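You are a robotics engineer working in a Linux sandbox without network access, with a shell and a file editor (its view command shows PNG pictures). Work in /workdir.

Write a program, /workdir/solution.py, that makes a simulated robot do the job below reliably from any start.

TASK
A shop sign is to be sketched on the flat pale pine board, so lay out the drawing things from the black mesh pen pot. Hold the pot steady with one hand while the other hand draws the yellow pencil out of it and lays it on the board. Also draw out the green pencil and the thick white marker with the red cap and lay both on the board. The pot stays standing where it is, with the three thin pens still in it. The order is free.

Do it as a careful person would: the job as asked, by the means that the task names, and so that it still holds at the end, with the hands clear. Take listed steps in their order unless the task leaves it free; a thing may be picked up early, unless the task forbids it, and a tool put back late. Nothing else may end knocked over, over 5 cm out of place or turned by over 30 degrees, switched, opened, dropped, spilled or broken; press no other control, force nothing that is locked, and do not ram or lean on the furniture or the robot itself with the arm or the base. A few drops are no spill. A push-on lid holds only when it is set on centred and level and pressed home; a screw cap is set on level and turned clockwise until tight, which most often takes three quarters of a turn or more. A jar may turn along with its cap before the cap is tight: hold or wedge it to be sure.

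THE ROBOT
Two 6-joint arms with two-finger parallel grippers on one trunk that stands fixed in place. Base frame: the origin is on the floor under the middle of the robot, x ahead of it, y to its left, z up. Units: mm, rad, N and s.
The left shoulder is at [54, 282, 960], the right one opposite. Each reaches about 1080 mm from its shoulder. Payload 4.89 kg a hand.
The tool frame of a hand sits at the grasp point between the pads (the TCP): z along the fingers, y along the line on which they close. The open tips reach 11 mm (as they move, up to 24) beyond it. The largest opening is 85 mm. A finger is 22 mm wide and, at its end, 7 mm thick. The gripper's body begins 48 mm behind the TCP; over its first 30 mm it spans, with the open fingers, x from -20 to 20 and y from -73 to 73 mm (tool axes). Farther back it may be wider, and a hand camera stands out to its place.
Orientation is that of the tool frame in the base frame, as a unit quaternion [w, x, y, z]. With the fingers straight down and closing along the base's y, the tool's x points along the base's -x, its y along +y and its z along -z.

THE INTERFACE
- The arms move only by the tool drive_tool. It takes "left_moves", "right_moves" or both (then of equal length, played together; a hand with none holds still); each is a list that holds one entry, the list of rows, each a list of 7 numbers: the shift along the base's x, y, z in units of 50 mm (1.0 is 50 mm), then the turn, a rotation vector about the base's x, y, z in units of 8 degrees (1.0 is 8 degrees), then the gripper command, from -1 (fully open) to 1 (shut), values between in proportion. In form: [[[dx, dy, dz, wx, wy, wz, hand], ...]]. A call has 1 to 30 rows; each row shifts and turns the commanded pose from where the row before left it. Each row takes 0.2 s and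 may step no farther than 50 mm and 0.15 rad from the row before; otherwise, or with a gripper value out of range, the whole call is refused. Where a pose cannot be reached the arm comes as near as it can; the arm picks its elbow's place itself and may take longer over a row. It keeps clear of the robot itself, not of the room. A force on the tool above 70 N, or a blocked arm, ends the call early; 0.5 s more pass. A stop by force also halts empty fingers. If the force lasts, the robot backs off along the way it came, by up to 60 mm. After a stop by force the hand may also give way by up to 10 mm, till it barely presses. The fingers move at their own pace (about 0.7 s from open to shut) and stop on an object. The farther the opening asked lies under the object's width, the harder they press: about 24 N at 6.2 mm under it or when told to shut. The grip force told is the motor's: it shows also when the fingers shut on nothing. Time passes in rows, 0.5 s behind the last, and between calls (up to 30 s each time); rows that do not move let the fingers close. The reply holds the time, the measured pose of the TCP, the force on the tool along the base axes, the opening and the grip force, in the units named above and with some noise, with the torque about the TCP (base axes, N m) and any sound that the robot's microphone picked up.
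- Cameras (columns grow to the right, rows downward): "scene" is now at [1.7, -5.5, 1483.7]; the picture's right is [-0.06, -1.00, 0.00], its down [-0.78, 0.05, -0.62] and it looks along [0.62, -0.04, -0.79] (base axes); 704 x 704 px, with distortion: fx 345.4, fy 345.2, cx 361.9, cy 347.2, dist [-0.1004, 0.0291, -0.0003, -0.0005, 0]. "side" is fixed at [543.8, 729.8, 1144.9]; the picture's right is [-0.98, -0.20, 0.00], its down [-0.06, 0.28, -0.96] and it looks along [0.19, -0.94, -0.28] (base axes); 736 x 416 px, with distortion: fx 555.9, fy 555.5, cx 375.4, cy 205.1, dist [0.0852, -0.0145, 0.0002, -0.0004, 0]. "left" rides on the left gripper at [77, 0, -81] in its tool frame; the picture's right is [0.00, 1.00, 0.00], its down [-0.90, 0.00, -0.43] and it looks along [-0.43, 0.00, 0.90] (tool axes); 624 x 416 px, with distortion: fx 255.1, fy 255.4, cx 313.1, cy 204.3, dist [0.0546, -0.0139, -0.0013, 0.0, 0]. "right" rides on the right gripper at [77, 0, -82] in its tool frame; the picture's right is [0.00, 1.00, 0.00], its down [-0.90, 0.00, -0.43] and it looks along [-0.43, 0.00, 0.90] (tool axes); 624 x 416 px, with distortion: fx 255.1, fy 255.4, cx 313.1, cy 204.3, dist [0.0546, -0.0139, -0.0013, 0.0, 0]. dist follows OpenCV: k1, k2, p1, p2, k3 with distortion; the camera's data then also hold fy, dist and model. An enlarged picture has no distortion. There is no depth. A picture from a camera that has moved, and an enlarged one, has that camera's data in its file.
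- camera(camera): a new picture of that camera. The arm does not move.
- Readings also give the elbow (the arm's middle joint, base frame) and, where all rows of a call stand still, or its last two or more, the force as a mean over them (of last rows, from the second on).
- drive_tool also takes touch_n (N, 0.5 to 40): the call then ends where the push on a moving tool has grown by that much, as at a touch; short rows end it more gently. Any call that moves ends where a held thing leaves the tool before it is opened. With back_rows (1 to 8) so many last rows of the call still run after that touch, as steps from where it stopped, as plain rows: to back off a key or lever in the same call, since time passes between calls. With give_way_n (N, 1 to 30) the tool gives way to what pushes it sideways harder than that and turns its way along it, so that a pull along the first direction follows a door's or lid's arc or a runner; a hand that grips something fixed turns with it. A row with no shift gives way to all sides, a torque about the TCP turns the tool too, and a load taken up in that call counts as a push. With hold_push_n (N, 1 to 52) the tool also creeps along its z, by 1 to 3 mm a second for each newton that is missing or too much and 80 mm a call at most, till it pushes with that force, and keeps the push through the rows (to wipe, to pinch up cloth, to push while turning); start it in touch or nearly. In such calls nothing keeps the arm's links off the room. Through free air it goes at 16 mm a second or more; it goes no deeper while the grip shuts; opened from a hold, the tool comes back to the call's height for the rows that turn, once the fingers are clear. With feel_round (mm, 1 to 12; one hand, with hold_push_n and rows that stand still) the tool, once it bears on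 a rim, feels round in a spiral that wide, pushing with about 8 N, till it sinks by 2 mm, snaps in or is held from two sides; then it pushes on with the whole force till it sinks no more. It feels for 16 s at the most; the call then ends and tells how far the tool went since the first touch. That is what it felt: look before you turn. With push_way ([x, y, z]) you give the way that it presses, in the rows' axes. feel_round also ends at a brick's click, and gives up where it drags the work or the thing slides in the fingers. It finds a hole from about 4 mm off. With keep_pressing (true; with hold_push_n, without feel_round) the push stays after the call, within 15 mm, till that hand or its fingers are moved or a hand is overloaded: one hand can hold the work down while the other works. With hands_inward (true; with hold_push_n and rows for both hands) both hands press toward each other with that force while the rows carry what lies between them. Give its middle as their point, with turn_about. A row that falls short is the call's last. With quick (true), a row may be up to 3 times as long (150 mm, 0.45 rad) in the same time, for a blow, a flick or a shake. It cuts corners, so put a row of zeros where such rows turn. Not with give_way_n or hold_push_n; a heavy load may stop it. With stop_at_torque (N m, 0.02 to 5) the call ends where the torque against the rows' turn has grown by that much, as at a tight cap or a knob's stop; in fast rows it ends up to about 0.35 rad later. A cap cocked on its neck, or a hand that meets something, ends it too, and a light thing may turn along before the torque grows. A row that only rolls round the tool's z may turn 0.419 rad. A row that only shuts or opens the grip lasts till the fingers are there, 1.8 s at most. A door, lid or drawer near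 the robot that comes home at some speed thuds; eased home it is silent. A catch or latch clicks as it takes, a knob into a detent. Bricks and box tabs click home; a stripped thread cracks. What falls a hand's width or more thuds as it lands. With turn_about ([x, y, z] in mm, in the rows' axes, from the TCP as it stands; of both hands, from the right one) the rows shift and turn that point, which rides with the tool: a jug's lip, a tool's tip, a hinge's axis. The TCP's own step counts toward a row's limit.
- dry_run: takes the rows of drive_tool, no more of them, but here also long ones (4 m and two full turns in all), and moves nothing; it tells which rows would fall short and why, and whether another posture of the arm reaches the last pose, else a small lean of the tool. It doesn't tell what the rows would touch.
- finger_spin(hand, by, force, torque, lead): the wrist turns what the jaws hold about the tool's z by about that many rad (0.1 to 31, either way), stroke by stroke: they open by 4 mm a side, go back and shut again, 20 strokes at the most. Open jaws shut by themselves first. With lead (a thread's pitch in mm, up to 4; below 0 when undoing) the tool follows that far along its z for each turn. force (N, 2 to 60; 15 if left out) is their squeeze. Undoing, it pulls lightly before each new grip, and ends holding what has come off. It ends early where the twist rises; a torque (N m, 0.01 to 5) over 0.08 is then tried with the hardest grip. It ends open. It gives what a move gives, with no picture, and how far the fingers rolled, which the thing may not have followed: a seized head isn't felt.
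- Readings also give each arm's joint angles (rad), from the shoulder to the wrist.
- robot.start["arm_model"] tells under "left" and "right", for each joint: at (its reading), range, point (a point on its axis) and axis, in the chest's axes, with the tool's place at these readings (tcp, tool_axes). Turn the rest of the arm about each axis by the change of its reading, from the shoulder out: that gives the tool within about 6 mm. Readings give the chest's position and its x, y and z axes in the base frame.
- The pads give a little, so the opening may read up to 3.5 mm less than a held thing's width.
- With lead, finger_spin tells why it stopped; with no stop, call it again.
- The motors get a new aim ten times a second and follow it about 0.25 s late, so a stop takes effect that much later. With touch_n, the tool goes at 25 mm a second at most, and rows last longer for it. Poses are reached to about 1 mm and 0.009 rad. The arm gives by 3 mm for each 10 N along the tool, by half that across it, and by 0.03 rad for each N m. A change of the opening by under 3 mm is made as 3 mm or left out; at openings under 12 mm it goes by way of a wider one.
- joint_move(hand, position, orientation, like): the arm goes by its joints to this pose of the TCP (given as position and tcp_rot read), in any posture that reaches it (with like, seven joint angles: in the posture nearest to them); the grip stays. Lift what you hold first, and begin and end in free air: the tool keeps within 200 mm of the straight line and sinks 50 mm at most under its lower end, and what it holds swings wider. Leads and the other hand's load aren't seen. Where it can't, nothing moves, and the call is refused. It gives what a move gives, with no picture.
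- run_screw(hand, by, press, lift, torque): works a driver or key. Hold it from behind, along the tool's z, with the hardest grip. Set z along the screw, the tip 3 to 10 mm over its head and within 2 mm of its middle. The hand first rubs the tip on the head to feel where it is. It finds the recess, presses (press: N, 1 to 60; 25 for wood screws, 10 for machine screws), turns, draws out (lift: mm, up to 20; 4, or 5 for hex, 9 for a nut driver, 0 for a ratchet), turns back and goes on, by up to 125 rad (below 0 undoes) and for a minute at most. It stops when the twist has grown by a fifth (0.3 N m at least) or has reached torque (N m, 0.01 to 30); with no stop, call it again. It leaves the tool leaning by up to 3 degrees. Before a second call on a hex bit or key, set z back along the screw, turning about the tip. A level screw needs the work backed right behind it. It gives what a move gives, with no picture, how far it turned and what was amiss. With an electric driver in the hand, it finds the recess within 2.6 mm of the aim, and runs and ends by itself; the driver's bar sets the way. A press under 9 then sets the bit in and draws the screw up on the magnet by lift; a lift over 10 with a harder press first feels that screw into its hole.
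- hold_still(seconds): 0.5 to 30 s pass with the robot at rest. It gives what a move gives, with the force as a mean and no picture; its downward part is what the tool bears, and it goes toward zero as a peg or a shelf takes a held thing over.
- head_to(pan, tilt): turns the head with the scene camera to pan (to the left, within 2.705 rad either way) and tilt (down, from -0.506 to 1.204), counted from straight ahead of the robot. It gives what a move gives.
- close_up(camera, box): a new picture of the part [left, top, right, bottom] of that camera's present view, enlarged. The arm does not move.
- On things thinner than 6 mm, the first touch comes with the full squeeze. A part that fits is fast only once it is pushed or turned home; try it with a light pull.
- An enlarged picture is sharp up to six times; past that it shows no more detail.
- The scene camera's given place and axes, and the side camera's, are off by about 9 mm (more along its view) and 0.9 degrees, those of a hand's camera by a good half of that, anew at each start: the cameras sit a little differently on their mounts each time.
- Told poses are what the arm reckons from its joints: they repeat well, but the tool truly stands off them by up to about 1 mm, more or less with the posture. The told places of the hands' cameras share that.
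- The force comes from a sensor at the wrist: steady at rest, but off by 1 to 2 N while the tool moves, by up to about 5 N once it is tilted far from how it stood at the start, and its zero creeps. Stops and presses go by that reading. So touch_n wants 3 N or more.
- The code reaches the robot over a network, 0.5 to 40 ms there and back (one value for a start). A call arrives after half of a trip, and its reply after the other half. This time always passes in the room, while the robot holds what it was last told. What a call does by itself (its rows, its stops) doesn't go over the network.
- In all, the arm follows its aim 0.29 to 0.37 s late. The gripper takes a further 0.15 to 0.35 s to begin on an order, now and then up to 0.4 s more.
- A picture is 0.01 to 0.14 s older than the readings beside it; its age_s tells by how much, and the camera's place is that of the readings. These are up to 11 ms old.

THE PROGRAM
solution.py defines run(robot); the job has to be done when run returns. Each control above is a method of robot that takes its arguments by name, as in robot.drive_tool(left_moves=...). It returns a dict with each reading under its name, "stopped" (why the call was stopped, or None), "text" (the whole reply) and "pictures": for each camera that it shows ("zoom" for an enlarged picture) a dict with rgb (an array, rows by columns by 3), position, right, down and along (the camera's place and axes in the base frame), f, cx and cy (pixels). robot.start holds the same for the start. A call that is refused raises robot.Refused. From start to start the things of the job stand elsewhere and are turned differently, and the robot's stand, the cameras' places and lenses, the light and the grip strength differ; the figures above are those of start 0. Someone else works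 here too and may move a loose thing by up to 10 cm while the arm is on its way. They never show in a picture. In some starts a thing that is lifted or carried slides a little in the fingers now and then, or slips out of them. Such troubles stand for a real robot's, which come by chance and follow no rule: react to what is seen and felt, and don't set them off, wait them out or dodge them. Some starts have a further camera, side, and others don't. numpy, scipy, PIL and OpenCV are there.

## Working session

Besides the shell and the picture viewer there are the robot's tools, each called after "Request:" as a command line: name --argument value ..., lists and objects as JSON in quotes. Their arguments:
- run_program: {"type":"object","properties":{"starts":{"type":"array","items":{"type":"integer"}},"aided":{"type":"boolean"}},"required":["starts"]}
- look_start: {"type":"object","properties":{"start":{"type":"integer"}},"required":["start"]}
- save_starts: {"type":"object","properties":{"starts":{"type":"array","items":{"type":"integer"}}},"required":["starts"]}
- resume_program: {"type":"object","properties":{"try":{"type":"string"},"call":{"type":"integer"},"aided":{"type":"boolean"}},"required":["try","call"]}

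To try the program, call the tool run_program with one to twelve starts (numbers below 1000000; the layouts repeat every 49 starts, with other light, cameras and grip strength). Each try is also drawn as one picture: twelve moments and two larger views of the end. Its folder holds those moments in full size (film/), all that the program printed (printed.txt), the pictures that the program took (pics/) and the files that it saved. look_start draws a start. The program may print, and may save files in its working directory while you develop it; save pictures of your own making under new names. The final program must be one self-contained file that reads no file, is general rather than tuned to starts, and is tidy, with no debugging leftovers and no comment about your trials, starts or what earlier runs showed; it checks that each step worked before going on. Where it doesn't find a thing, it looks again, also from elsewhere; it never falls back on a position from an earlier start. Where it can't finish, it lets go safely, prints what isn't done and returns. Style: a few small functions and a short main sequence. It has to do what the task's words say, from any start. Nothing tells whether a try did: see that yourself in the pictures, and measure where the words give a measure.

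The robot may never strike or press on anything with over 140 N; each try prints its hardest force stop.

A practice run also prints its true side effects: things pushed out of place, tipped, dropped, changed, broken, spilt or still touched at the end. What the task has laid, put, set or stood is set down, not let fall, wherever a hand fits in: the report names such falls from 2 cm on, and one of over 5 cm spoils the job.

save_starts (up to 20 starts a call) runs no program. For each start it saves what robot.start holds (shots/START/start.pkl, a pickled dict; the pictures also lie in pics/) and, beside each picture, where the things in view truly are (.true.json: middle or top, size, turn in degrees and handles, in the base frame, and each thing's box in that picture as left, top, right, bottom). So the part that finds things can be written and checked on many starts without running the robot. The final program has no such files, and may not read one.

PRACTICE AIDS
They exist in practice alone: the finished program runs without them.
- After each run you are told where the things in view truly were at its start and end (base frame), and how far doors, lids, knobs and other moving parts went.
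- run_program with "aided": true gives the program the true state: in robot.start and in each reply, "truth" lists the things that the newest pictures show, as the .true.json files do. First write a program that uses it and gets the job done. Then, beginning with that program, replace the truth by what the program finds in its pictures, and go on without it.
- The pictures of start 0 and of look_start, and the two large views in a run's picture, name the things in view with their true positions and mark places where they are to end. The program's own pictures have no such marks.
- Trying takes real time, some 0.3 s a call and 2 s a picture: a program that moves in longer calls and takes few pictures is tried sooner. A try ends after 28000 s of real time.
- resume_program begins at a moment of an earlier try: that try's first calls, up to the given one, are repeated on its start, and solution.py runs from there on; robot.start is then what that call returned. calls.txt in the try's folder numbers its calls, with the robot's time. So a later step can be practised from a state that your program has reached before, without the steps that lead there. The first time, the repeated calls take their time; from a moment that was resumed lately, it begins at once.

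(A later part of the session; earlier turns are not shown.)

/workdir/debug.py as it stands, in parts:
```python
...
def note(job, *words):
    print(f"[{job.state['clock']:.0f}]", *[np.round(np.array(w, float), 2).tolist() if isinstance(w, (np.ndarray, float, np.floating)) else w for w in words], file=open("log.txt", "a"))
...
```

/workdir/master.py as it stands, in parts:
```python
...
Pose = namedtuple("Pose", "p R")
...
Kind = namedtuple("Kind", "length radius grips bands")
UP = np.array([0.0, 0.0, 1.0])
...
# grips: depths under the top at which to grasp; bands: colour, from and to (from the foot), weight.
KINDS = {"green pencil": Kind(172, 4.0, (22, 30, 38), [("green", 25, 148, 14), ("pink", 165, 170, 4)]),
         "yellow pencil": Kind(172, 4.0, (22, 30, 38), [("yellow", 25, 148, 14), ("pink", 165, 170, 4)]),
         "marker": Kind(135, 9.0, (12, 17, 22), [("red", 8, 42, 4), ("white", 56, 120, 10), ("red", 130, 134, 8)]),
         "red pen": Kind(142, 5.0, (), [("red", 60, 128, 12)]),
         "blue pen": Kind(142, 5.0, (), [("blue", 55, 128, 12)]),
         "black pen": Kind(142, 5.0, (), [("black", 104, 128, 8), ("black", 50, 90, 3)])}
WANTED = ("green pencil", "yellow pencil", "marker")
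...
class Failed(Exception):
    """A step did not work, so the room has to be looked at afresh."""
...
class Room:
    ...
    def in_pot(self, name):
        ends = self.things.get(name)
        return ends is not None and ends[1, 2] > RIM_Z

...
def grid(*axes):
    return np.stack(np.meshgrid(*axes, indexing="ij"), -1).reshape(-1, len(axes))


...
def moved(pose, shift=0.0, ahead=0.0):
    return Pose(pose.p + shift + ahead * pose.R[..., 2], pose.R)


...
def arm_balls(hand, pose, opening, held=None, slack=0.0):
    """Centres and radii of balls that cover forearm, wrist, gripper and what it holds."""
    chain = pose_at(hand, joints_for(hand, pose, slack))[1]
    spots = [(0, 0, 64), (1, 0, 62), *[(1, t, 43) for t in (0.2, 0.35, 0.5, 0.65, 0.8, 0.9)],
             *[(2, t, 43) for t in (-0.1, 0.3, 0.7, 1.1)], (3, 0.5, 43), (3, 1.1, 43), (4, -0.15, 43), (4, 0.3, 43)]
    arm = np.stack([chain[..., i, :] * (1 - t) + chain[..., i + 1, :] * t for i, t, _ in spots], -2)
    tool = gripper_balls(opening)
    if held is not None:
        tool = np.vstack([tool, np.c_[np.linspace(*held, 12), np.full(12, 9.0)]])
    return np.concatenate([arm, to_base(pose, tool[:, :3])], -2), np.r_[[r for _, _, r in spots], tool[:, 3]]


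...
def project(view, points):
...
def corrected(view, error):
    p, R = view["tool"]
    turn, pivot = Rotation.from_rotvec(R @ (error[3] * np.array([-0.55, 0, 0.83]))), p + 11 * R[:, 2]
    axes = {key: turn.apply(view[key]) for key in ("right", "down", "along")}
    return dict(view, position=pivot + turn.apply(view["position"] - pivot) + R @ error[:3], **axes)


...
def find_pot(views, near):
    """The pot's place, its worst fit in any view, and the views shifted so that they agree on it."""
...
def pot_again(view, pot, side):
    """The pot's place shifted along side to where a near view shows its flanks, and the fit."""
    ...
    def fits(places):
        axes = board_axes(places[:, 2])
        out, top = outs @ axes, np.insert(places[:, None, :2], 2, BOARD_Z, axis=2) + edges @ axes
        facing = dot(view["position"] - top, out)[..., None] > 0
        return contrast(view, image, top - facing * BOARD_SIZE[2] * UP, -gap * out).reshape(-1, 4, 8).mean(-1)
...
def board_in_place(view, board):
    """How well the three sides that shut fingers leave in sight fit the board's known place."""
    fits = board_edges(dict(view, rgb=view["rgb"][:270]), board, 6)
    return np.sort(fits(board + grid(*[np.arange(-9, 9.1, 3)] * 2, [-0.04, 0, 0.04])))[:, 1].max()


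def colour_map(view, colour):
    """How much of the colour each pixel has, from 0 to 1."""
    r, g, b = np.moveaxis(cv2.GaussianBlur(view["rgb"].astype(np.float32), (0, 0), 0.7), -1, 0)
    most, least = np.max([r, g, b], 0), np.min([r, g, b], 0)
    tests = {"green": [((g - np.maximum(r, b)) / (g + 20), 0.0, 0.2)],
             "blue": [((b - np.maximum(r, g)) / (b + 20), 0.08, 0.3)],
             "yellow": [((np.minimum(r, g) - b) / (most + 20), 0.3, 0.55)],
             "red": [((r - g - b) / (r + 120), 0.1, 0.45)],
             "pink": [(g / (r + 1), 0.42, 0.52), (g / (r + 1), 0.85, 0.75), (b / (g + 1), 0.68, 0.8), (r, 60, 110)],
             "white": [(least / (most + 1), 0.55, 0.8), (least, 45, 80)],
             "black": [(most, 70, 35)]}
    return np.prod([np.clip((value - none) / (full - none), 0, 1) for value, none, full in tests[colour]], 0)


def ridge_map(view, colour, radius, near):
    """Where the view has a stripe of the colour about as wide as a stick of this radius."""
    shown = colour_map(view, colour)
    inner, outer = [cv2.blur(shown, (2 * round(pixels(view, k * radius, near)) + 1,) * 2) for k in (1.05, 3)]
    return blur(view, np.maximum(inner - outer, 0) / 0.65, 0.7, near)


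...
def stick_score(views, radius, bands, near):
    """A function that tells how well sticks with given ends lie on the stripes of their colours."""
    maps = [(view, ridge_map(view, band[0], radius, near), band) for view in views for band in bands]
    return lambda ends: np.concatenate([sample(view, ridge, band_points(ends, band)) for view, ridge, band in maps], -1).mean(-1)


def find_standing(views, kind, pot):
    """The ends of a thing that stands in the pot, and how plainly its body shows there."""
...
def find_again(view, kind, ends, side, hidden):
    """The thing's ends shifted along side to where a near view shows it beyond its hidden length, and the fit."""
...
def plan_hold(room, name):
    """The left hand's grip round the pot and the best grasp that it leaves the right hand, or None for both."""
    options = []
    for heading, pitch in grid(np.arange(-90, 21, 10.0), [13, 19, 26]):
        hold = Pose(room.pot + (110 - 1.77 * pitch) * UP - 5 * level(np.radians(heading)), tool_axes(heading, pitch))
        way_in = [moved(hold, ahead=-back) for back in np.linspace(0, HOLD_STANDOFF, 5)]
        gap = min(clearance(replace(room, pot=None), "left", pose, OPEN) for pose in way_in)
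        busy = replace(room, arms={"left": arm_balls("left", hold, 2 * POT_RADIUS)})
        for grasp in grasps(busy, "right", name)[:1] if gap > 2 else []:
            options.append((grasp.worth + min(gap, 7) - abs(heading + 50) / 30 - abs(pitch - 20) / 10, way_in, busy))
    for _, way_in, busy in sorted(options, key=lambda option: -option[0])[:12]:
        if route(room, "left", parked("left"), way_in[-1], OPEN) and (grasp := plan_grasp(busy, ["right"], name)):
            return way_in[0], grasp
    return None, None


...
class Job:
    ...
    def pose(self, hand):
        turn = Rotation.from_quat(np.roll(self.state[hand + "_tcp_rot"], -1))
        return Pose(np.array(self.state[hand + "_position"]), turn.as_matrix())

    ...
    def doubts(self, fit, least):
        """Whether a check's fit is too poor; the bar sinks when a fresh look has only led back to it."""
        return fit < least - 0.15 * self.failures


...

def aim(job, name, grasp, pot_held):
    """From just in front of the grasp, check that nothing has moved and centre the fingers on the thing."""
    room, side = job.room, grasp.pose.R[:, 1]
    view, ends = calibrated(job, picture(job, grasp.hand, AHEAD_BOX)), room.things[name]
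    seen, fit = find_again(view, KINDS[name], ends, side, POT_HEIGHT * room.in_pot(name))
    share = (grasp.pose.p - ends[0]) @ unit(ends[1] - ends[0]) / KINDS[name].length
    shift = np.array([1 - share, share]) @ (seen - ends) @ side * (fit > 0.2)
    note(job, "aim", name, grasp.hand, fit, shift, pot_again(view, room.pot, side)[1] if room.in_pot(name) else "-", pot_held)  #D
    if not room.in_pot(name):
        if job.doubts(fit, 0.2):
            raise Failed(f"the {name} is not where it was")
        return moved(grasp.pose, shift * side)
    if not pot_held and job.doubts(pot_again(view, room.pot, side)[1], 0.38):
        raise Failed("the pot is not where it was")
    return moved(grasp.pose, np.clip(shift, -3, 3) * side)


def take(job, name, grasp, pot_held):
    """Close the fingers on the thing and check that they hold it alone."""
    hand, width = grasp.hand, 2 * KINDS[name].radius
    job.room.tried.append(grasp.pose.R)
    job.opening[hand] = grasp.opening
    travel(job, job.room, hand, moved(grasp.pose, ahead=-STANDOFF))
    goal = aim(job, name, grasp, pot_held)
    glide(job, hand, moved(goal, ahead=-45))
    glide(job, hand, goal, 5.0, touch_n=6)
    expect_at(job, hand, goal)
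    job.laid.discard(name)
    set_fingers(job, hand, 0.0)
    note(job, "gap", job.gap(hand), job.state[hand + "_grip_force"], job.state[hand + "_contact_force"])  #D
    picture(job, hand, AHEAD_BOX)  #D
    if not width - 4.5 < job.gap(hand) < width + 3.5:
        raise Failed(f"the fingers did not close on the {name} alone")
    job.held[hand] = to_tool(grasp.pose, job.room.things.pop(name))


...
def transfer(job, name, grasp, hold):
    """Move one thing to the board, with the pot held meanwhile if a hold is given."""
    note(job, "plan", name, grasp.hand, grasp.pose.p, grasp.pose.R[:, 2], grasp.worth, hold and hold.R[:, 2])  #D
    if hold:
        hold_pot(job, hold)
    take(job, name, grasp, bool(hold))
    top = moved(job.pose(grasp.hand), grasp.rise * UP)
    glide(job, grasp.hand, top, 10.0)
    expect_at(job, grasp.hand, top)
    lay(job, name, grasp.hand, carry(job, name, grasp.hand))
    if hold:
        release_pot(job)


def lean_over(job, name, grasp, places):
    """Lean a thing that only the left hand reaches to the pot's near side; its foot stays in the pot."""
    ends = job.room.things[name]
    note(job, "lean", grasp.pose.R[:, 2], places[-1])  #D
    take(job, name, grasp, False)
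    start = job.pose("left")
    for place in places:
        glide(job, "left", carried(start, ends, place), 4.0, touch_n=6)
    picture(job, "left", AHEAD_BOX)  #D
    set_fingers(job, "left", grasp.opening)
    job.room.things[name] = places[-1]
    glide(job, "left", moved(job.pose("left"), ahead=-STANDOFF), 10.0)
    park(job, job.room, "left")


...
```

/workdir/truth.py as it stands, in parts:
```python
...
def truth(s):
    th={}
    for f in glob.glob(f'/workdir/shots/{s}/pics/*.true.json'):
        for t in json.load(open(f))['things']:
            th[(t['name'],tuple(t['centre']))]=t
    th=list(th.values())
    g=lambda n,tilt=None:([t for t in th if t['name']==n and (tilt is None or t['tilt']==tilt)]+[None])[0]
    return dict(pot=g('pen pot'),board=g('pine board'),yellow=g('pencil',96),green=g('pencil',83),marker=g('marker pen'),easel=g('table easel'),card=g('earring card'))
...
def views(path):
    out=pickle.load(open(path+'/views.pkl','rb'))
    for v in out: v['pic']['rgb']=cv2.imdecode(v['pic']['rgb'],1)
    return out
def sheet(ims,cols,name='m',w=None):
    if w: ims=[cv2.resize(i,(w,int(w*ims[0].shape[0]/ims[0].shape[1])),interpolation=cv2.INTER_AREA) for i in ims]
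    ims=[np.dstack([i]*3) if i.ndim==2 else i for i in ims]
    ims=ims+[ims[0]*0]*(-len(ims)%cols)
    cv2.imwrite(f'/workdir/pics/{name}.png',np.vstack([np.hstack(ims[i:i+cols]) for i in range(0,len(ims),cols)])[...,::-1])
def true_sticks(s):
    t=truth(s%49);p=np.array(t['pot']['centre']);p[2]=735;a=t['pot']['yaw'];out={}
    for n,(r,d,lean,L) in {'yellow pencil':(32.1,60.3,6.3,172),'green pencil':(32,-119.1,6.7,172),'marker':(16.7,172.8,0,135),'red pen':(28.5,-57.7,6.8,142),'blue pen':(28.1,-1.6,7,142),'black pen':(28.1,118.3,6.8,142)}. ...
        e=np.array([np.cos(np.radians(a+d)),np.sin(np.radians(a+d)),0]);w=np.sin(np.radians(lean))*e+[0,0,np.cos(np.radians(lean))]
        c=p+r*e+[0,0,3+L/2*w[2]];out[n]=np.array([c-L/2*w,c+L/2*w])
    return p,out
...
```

View /workdir/pics/m.png

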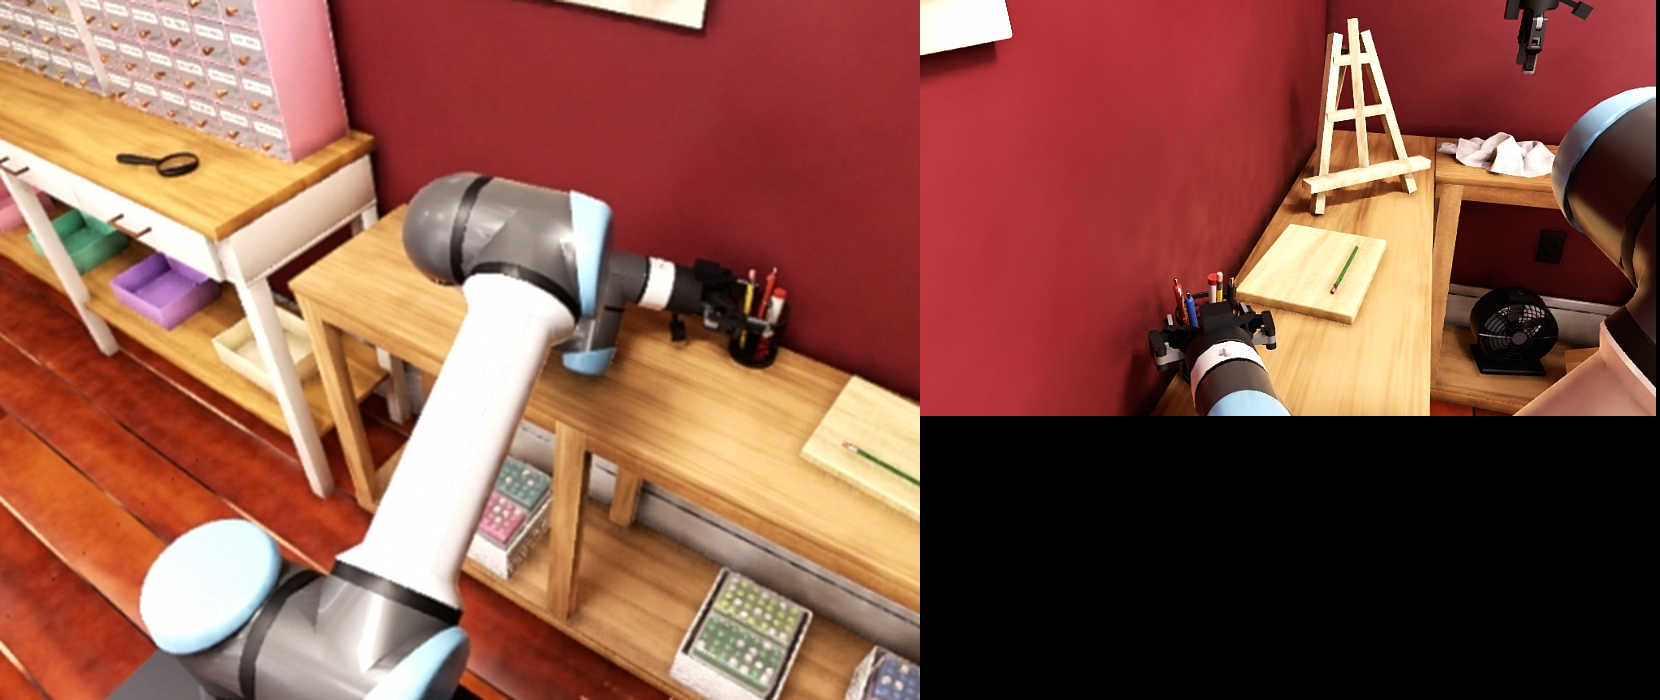

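```bash
cd /workdir && cat > t_st.py <<'E'
from master import *
from truth import *
import re,sys,os
np.set_printoptions(suppress=True,precision=2,linewidth=200)
def surveys(d):
    V=views(d);L=[x for x in open(d+'/log.txt') if '] survey' in x];groups=[];cur=[]
    for v in V:
        if 'take_views' in v['tag']: cur.append(v)
        elif cur: groups.append(cur);cur=[]
    if cur: groups.append(cur)
    for g,l in zip(groups,L):
        m=[np.array(eval(x)) for x in re.findall(r'\[[^\]]*,[^\]]*\]',l)];mt=dict(left=m[0],right=m[1])
        vs=[]
        for v in g[:-1]:
            p=v['pic'];p['tool']=Pose(*p['tool']);vs.append(corrected(p,mt[p['hand']]))
        pot,fit,vs=find_pot(vs,m[2])
        yield pot,vs,g[0]['truth']
if __name__=='__main__':
  ims=[]
  for d,k,n in (('015_start42',1,'black pen'),('015_start23',0,'red pen'),('015_start48',0,'red pen')):
    s=int(d.split('start')[1]);pot,vs,_=list(surveys('runs/'+d))[k];T=true_sticks(s)[1][n];e,f=find_standing(vs,KINDS[n],pot)
    sc=stick_score(vs,5,KINDS[n].bands,pot+98*UP);print(d,e,sc(e),sc(T))
    for v in vs:
        im=v['rgb'].copy()
        for E,c in ((T,(0,255,0)),(e,(0,255,255))):
            for t in (0,0.7,1):
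                u,w=project(v,E[0]+t*(E[1]-E[0]));cv2.circle(im,(int(u),int(w)),3,c,1)
        h,w=im.shape[:2];ims.append(im[:,w//2-h//3:w//2+h//3])
  sheet(ims,5,w=340)
E
python3 t_st.py
```

```text
015_start42 [[873.84 391.9  738.  ]
 [832.43 375.85 872.88]] 0.34954458 0.2697753
015_start23 [[798.56 122.35 738.  ]
 [806.47 115.23 879.6 ]] 0.28730297 0.21444578
015_start48 [[884.54  99.98 738.  ]
 [894.39 107.73 879.45]] 0.35011095 0.32577294
```

View /workdir/pics/m.png

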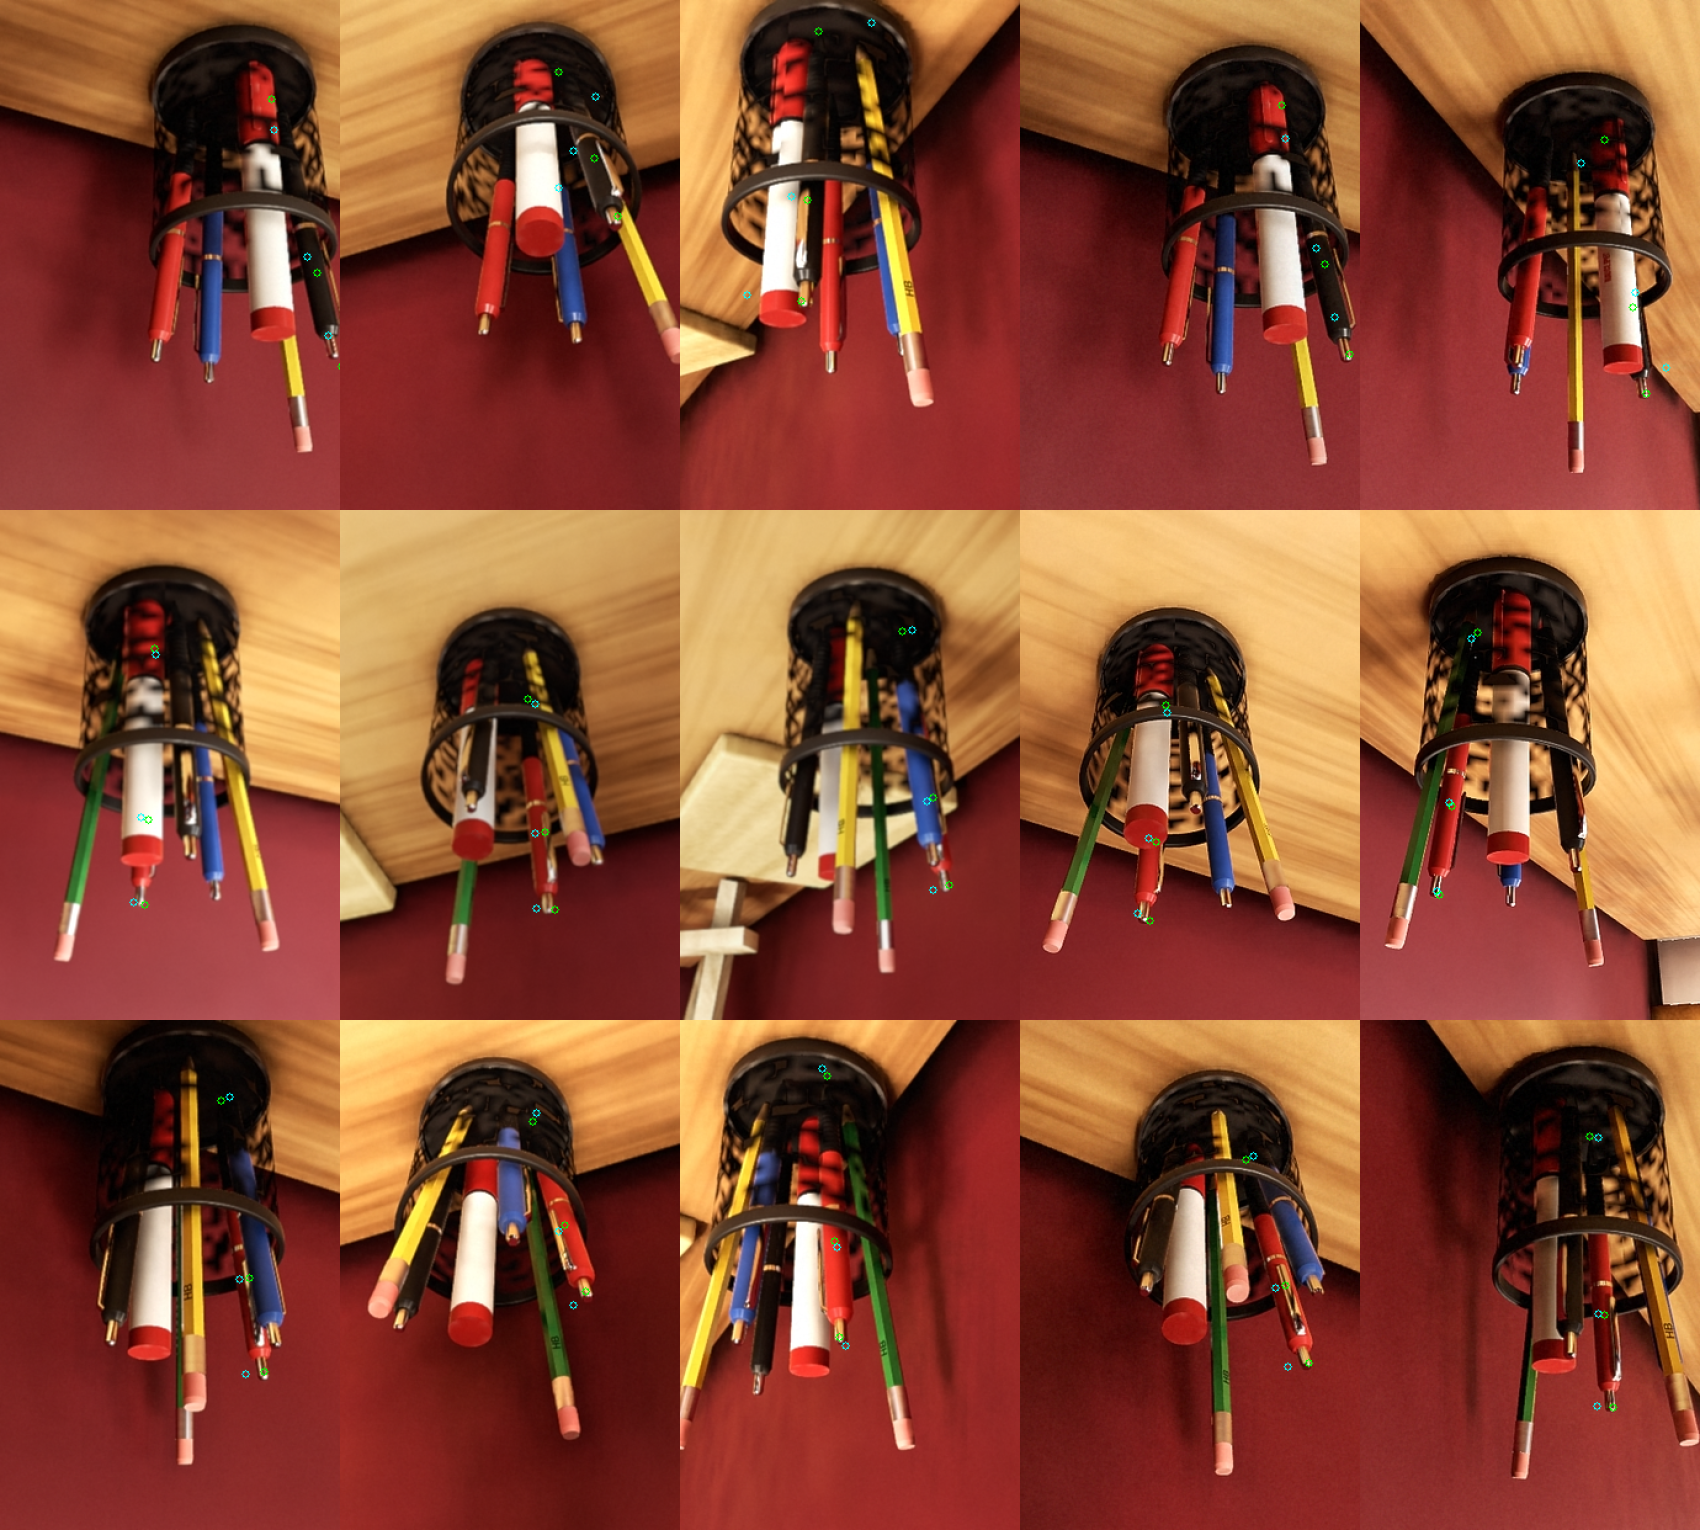

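```bash
cd /workdir && cat > t_cache.py <<'E'
from t_st import *
C=[]
for d in sorted(glob.glob('runs/012_*')+glob.glob('runs/015_*')):
    s=int(d.split('start')[1])
    for k,(pot,vs,tr) in enumerate(surveys(d)):
        if k<3 or d.endswith('012_start42'): C.append((d[5:],s,k,pot,vs,tr))
pickle.dump(C,open('cache.pkl','wb'));print(len(C),C[0][4][0]['rgb'].shape)
E
python3 t_cache.py
python3 - <<'E'
s=open('/workdir/master.py').read()
def rep(a,b):
    global s
    assert s.count(a)==1,(s.count(a),a)
    s=s.replace(a,b)
rep('''             "black": [(most, 70, 35)]}''','''             "black": [(most, 70, 35)],
             "metal": [(g, 50, 130)]}''')
rep('''    shown = colour_map(view, colour)
''','''    shown, radius = colour_map(view, colour), 1.8 if colour == "metal" else radius
''')
open('/workdir/master.py','w').write(s)
E
cat > t_pen.py <<'E'
from master import *
from truth import *
import sys
C=pickle.load(open('cache.pkl','rb'))
def test(name,bands):
    E=[]
    for d,s,k,pot,vs,tr in C:
        if d=='012_start42' and k>3: continue
        e,f=find_standing(vs,KINDS[name]._replace(bands=bands),pot);P,S=true_sticks(s)
        E.append(np.linalg.norm((e-pot)[1]-(S[name]-P)[1]))
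    E=np.array(E);print(name,bands,'mean %.1f'%E.mean(),np.sort(E)[::-1][:8].round().tolist(),flush=True)
if __name__=='__main__':
  for name in sys.argv[1:]:
    b=KINDS[name].bands
    for w in (0,3,6): test(name,b+[("metal",135,141,w)]*(w>0))
    if name=='black pen':
        test(name,[("black",104,128,8),("metal",135,141,5)]);test(name,[("black",90,130,8),("metal",135,141,8)])
E
(python3 t_pen.py "black pen" > a0.txt & python3 t_pen.py "red pen" "blue pen" > a1.txt; wait); cat a0.txt a1.txt
```

```text
52 (414, 624, 3)
black pen [('black', 104, 128, 8), ('black', 50, 90, 3)] mean 6.0 [62.0, 24.0, 23.0, 23.0, 18.0, 7.0, 7.0, 5.0]
black pen [('black', 104, 128, 8), ('black', 50, 90, 3), ('metal', 135, 141, 3)] mean 3.2 [5.0, 5.0, 5.0, 5.0, 5.0, 5.0, 5.0, 5.0]
black pen [('black', 104, 128, 8), ('black', 50, 90, 3), ('metal', 135, 141, 6)] mean 3.3 [6.0, 6.0, 5.0, 5.0, 5.0, 5.0, 5.0, 4.0]
black pen [('black', 104, 128, 8), ('metal', 135, 141, 5)] mean 3.6 [7.0, 7.0, 7.0, 6.0, 6.0, 6.0, 5.0, 5.0]
black pen [('black', 90, 130, 8), ('metal', 135, 141, 8)] mean 5.0 [64.0, 8.0, 7.0, 7.0, 7.0, 7.0, 6.0, 6.0]
red pen [('red', 60, 128, 12)] mean 2.9 [9.0, 7.0, 7.0, 7.0, 7.0, 7.0, 6.0, 6.0]
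red pen [('red', 60, 128, 12), ('metal', 135, 141, 3)] mean 2.0 [6.0, 4.0, 4.0, 4.0, 3.0, 3.0, 3.0, 3.0]
red pen [('red', 60, 128, 12), ('metal', 135, 141, 6)] mean 2.3 [6.0, 6.0, 6.0, 6.0, 6.0, 5.0, 4.0, 3.0]
blue pen [('blue', 55, 128, 12)] mean 2.9 [6.0, 5.0, 5.0, 5.0, 5.0, 5.0, 5.0, 4.0]
blue pen [('blue', 55, 128, 12), ('metal', 135, 141, 3)] mean 2.7 [6.0, 6.0, 5.0, 5.0, 5.0, 5.0, 5.0, 4.0]
blue pen [('blue', 55, 128, 12), ('metal', 135, 141, 6)] mean 3.1 [9.0, 8.0, 6.0, 5.0, 5.0, 5.0, 5.0, 5.0]
```

```bash
cd /workdir && python3 - <<'E'
from truth import *
ims=[]
for d,ts in (('015_start48',(43,138,310)),('015_start23',(138,217,233,238)),('015_start37',(319,254))):
    V=views('runs/'+d)
    for t in ts:
        v=min(V,key=lambda v:abs(v['clock']-t));print(d,v['tag']);ims.append(cv2.resize(v['pic']['rgb'],(624,416)))
sheet(ims,3)
E
```

```text
015_start48 aim green pencil
015_start48 aim green pencil
015_start48 aim marker
015_start23 aim yellow pencil
015_start23 aim marker
015_start23 carry marker
015_start23 find_board_again
015_start37 aim marker
015_start37 carry yellow pencil
```

View /workdir/pics/m.png

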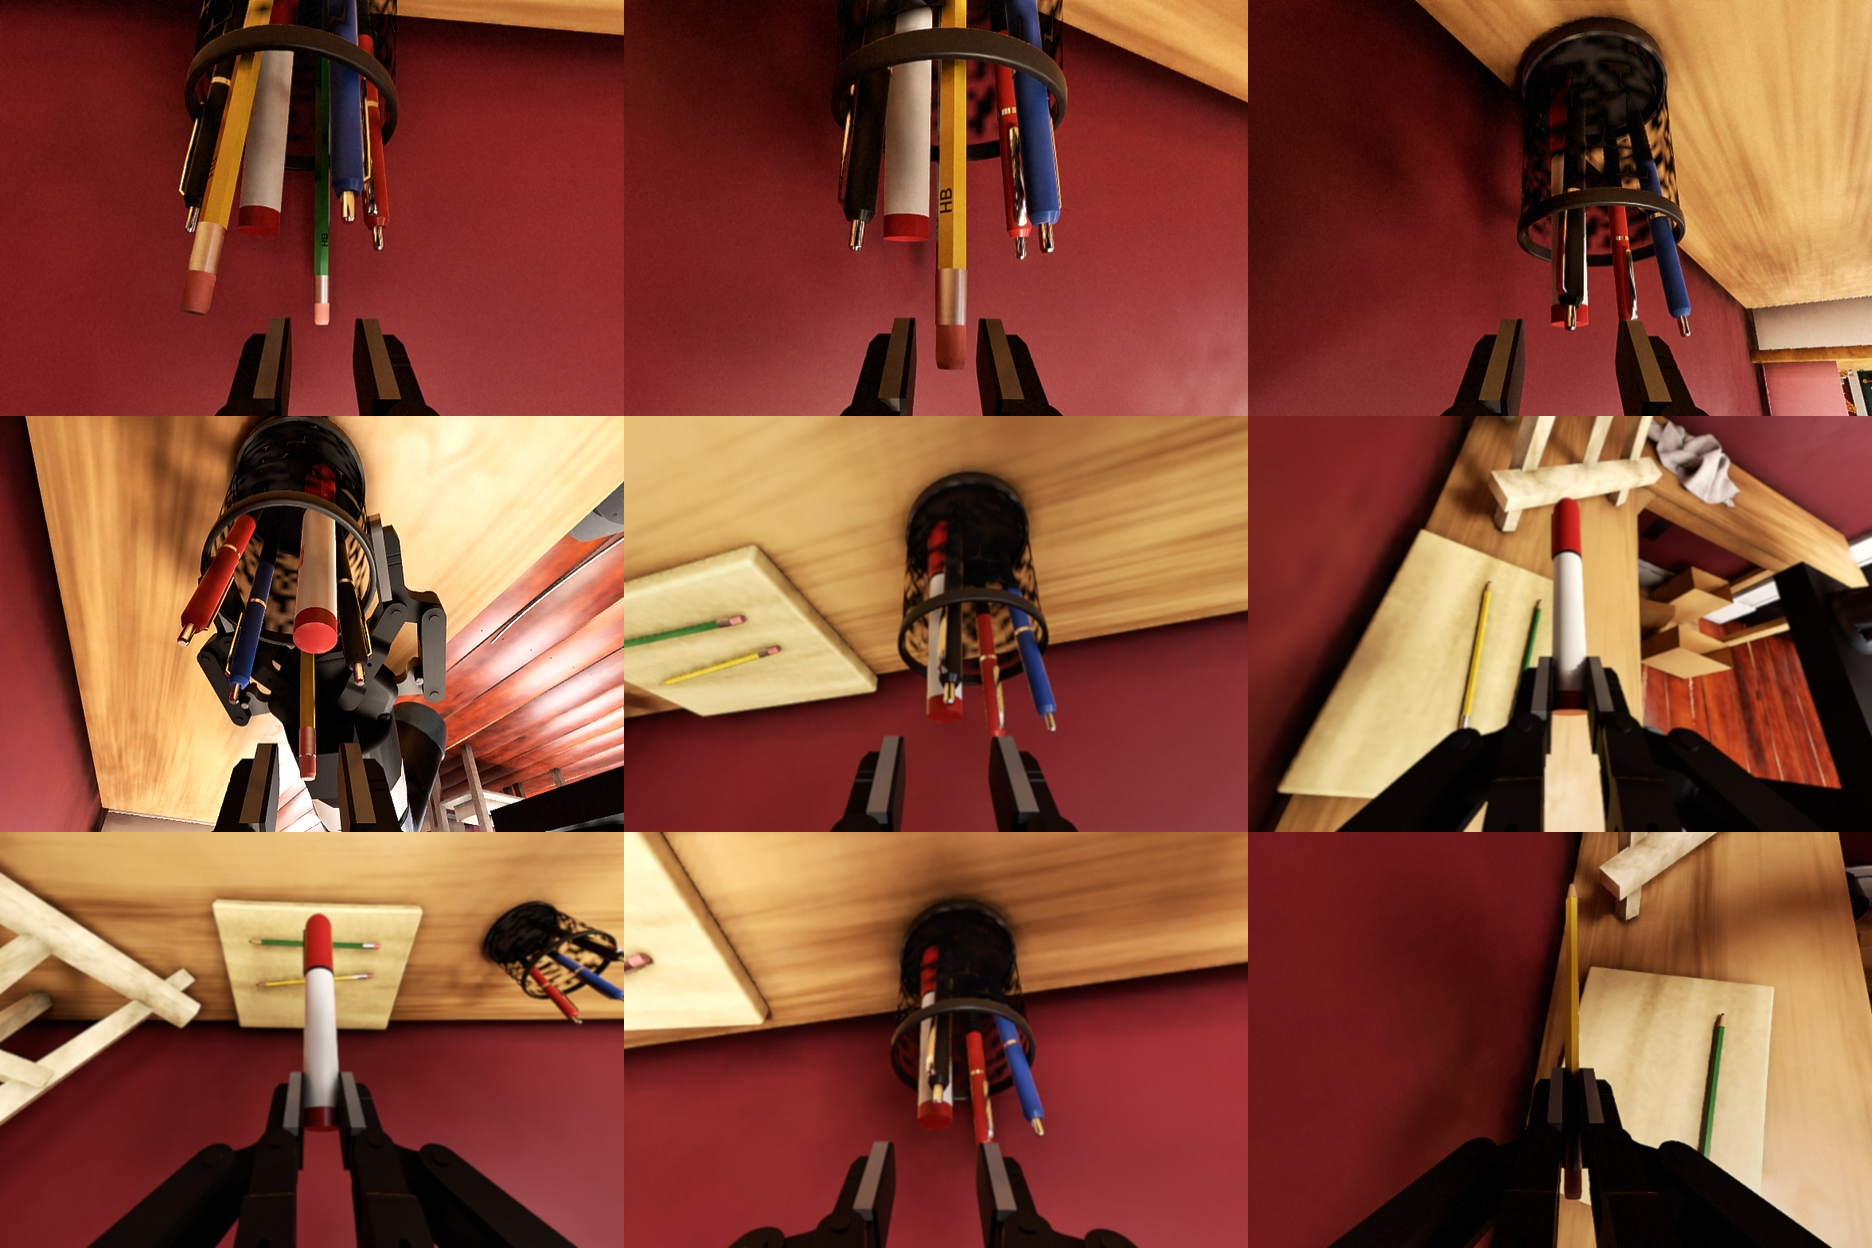

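```bash
cd /workdir && python3 - <<'E'
s=open('/workdir/master.py').read()
def rep(a,b):
    global s
    assert s.count(a)==1,(s.count(a),a)
    s=s.replace(a,b)
rep('''[("red", 60, 128, 12)]''','''[("red", 60, 128, 12), CLICKER]''')
rep('''[("blue", 55, 128, 12)]''','''[("blue", 55, 128, 12), CLICKER]''')
rep('''("black", 50, 90, 3)]''','''("black", 50, 90, 3), CLICKER]''')
rep('''KINDS = {"green pencil": Kind(172, 4.0, (22, 30, 38), [("green", 25, 148, 14), ("pink", 165, 170, 4)]),
         "yellow pencil": Kind(172, 4.0, (22, 30, 38), [("yellow", 25, 148, 14), ("pink", 165, 170, 4)]),''',
'''ERASER, CLICKER = ("pink", 165, 170, 4), ("metal", 135, 141, 3)
KINDS = {"green pencil": Kind(172, 4.0, (22, 30, 38), [("green", 25, 148, 14), ERASER]),
         "yellow pencil": Kind(172, 4.0, (22, 30, 38), [("yellow", 25, 148, 14), ERASER]),''')
rep('''    """How well the three sides that shut fingers leave in sight fit the board's known place."""''','''    """How well an end and a side of the board, seen past the shut fingers, fit its known place."""''')
rep('''    return np.sort(fits(board + grid(*[np.arange(-9, 9.1, 3)] * 2, [-0.04, 0, 0.04])))[:, 1].max()''',
'''    return fits(board + grid(*[np.arange(-9, 9.1, 3)] * 2, [-0.04, 0, 0.04])).reshape(-1, 2, 2).max(-1).min(-1).max()''')
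rep('''    spots = [(0, 0, 64), (1, 0, 62), *[(1, t, 43) for t in (0.2, 0.35, 0.5, 0.65, 0.8, 0.9)],
             *[(2, t, 43) for t in (-0.1, 0.3, 0.7, 1.1)], (3, 0.5, 43), (3, 1.1, 43), (4, -0.15, 43), (4, 0.3, 43)]''',
'''    spots = [(0, 0, 64), *[(1, t, 64) for t in np.linspace(0, 0.8, 5)], (2, 0, 74), (2, 0.6, 48), (2, 1.1, 48),
             (3, 0.5, 48), (3, 1.1, 48), (4, -0.15, 48), (4, 0.3, 43)]''')
rep('''def aim(job, name, grasp, pot_held):
    """From just in front of the grasp, check that nothing has moved and centre the fingers on the thing."""''','''def aim(job, name, grasp):
    """From just in front of the grasp, check that the thing has not moved and centre the fingers on it."""''')
rep('''    note(job, "aim", name, grasp.hand, fit, shift, pot_again(view, room.pot, side)[1] if room.in_pot(name) else "-", pot_held)  #D
    if not room.in_pot(name):
        if job.doubts(fit, 0.2):
            raise Failed(f"the {name} is not where it was")
        return moved(grasp.pose, shift * side)
    if not pot_held and job.doubts(pot_again(view, room.pot, side)[1], 0.38):
        raise Failed("the pot is not where it was")
    return moved(grasp.pose, np.clip(shift, -3, 3) * side)
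''','''    note(job, "aim", name, grasp.hand, fit, shift)  #D
    if job.doubts(fit, 0.14):
        raise Failed(f"the {name} is not seen where it was")
    return moved(grasp.pose, (np.clip(shift, -3, 3) if room.in_pot(name) else shift) * side)
''')
rep('''def take(job, name, grasp, pot_held):''','''def take(job, name, grasp):''')
rep('''    job.room.tried.append(grasp.pose.R)
    job.opening[hand] = grasp.opening
''','''    job.opening[hand] = grasp.opening
''')
rep('''    goal = aim(job, name, grasp, pot_held)
''','''    goal = aim(job, name, grasp)
    job.room.tried.append(goal.R)
''')
rep('''take(job, name, grasp, bool(hold))''','''take(job, name, grasp)''')
rep('''take(job, name, grasp, False)''','''take(job, name, grasp)''')
rep('''grid(np.arange(-90, 21, 10.0), [13, 19, 26])''','''grid(np.arange(-90, 21, 10.0), [15, 20, 26])''')
open('/workdir/master.py','w').write(s)
E
cat > t_bd2.py <<'E'
from master import *
from truth import *
import re
for d in sorted(glob.glob('runs/015_*')+glob.glob('runs/012_*')):
    s=int(d.split('start')[1]);t=truth(s%49);B=np.r_[t['board']['centre'][:2],np.radians(t['board']['yaw']+90)]
    l=[x for x in open(d+'/log.txt') if 'survey' in x][0];m=[np.array(eval(x)) for x in re.findall(r'\[[^\]]*,[^\]]*\]',l)[:2]];m=dict(left=m[0],right=m[1])
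    ip=[]
    for v in views(d):
        p=v['pic']
        if 'carry' in v['tag']:
            p['tool']=Pose(*p['tool']);p=corrected(p,m[p['hand']])
            ip.append([float(board_in_place(p,B+d)) for d in [[0,0,0]]+[k*np.array([np.cos(a),np.sin(a),0]) for k in(40,80) for a in np.arange(0,6.2,0.785)]])
    print(s,' '.join(f'{a[0]:.2f}/{np.sum(np.array(a[1:])>.45)}' for a in ip))
v=views('runs/012_start42')[41]['pic'];v['tool']=Pose(*v['tool']);v=corrected(v,np.array([0.96,4.64,3.3,-0.01]))
print(find_again(v,KINDS['yellow pencil'],np.array([[850.,349,738],[834,330,908]]),v['tool'].R[:,1],98)[1])
E
python3 t_bd2.py
```

```text
11 0.87/2 0.98/1 0.67/1 0.75/2
32 0.75/2 0.81/3 0.62/1
42 0.87/1 0.74/0 0.75/0
43 0.87/5 0.63/3
45 0.87/0 0.72/5 0.65/2
48 0.93/5
17 0.75/1 0.80/1 0.49/1
18 0.87/2 0.87/2 0.86/4
23 0.87/0 0.62/0 0.75/2 0.75/2 0.75/2
30 0.75/1 0.75/2 0.81/4 0.61/0
33 0.82/1 0.82/1 0.87/3
37 0.93/3 0.53/0 0.62/2
42 0.62/0 0.65/2 0.75/0
43 0.87/5 0.64/3 0.80/3
44 0.87/1 0.87/3 0.87/4
48 0.88/2 0.75/4 0.75/3
0.13252306
```

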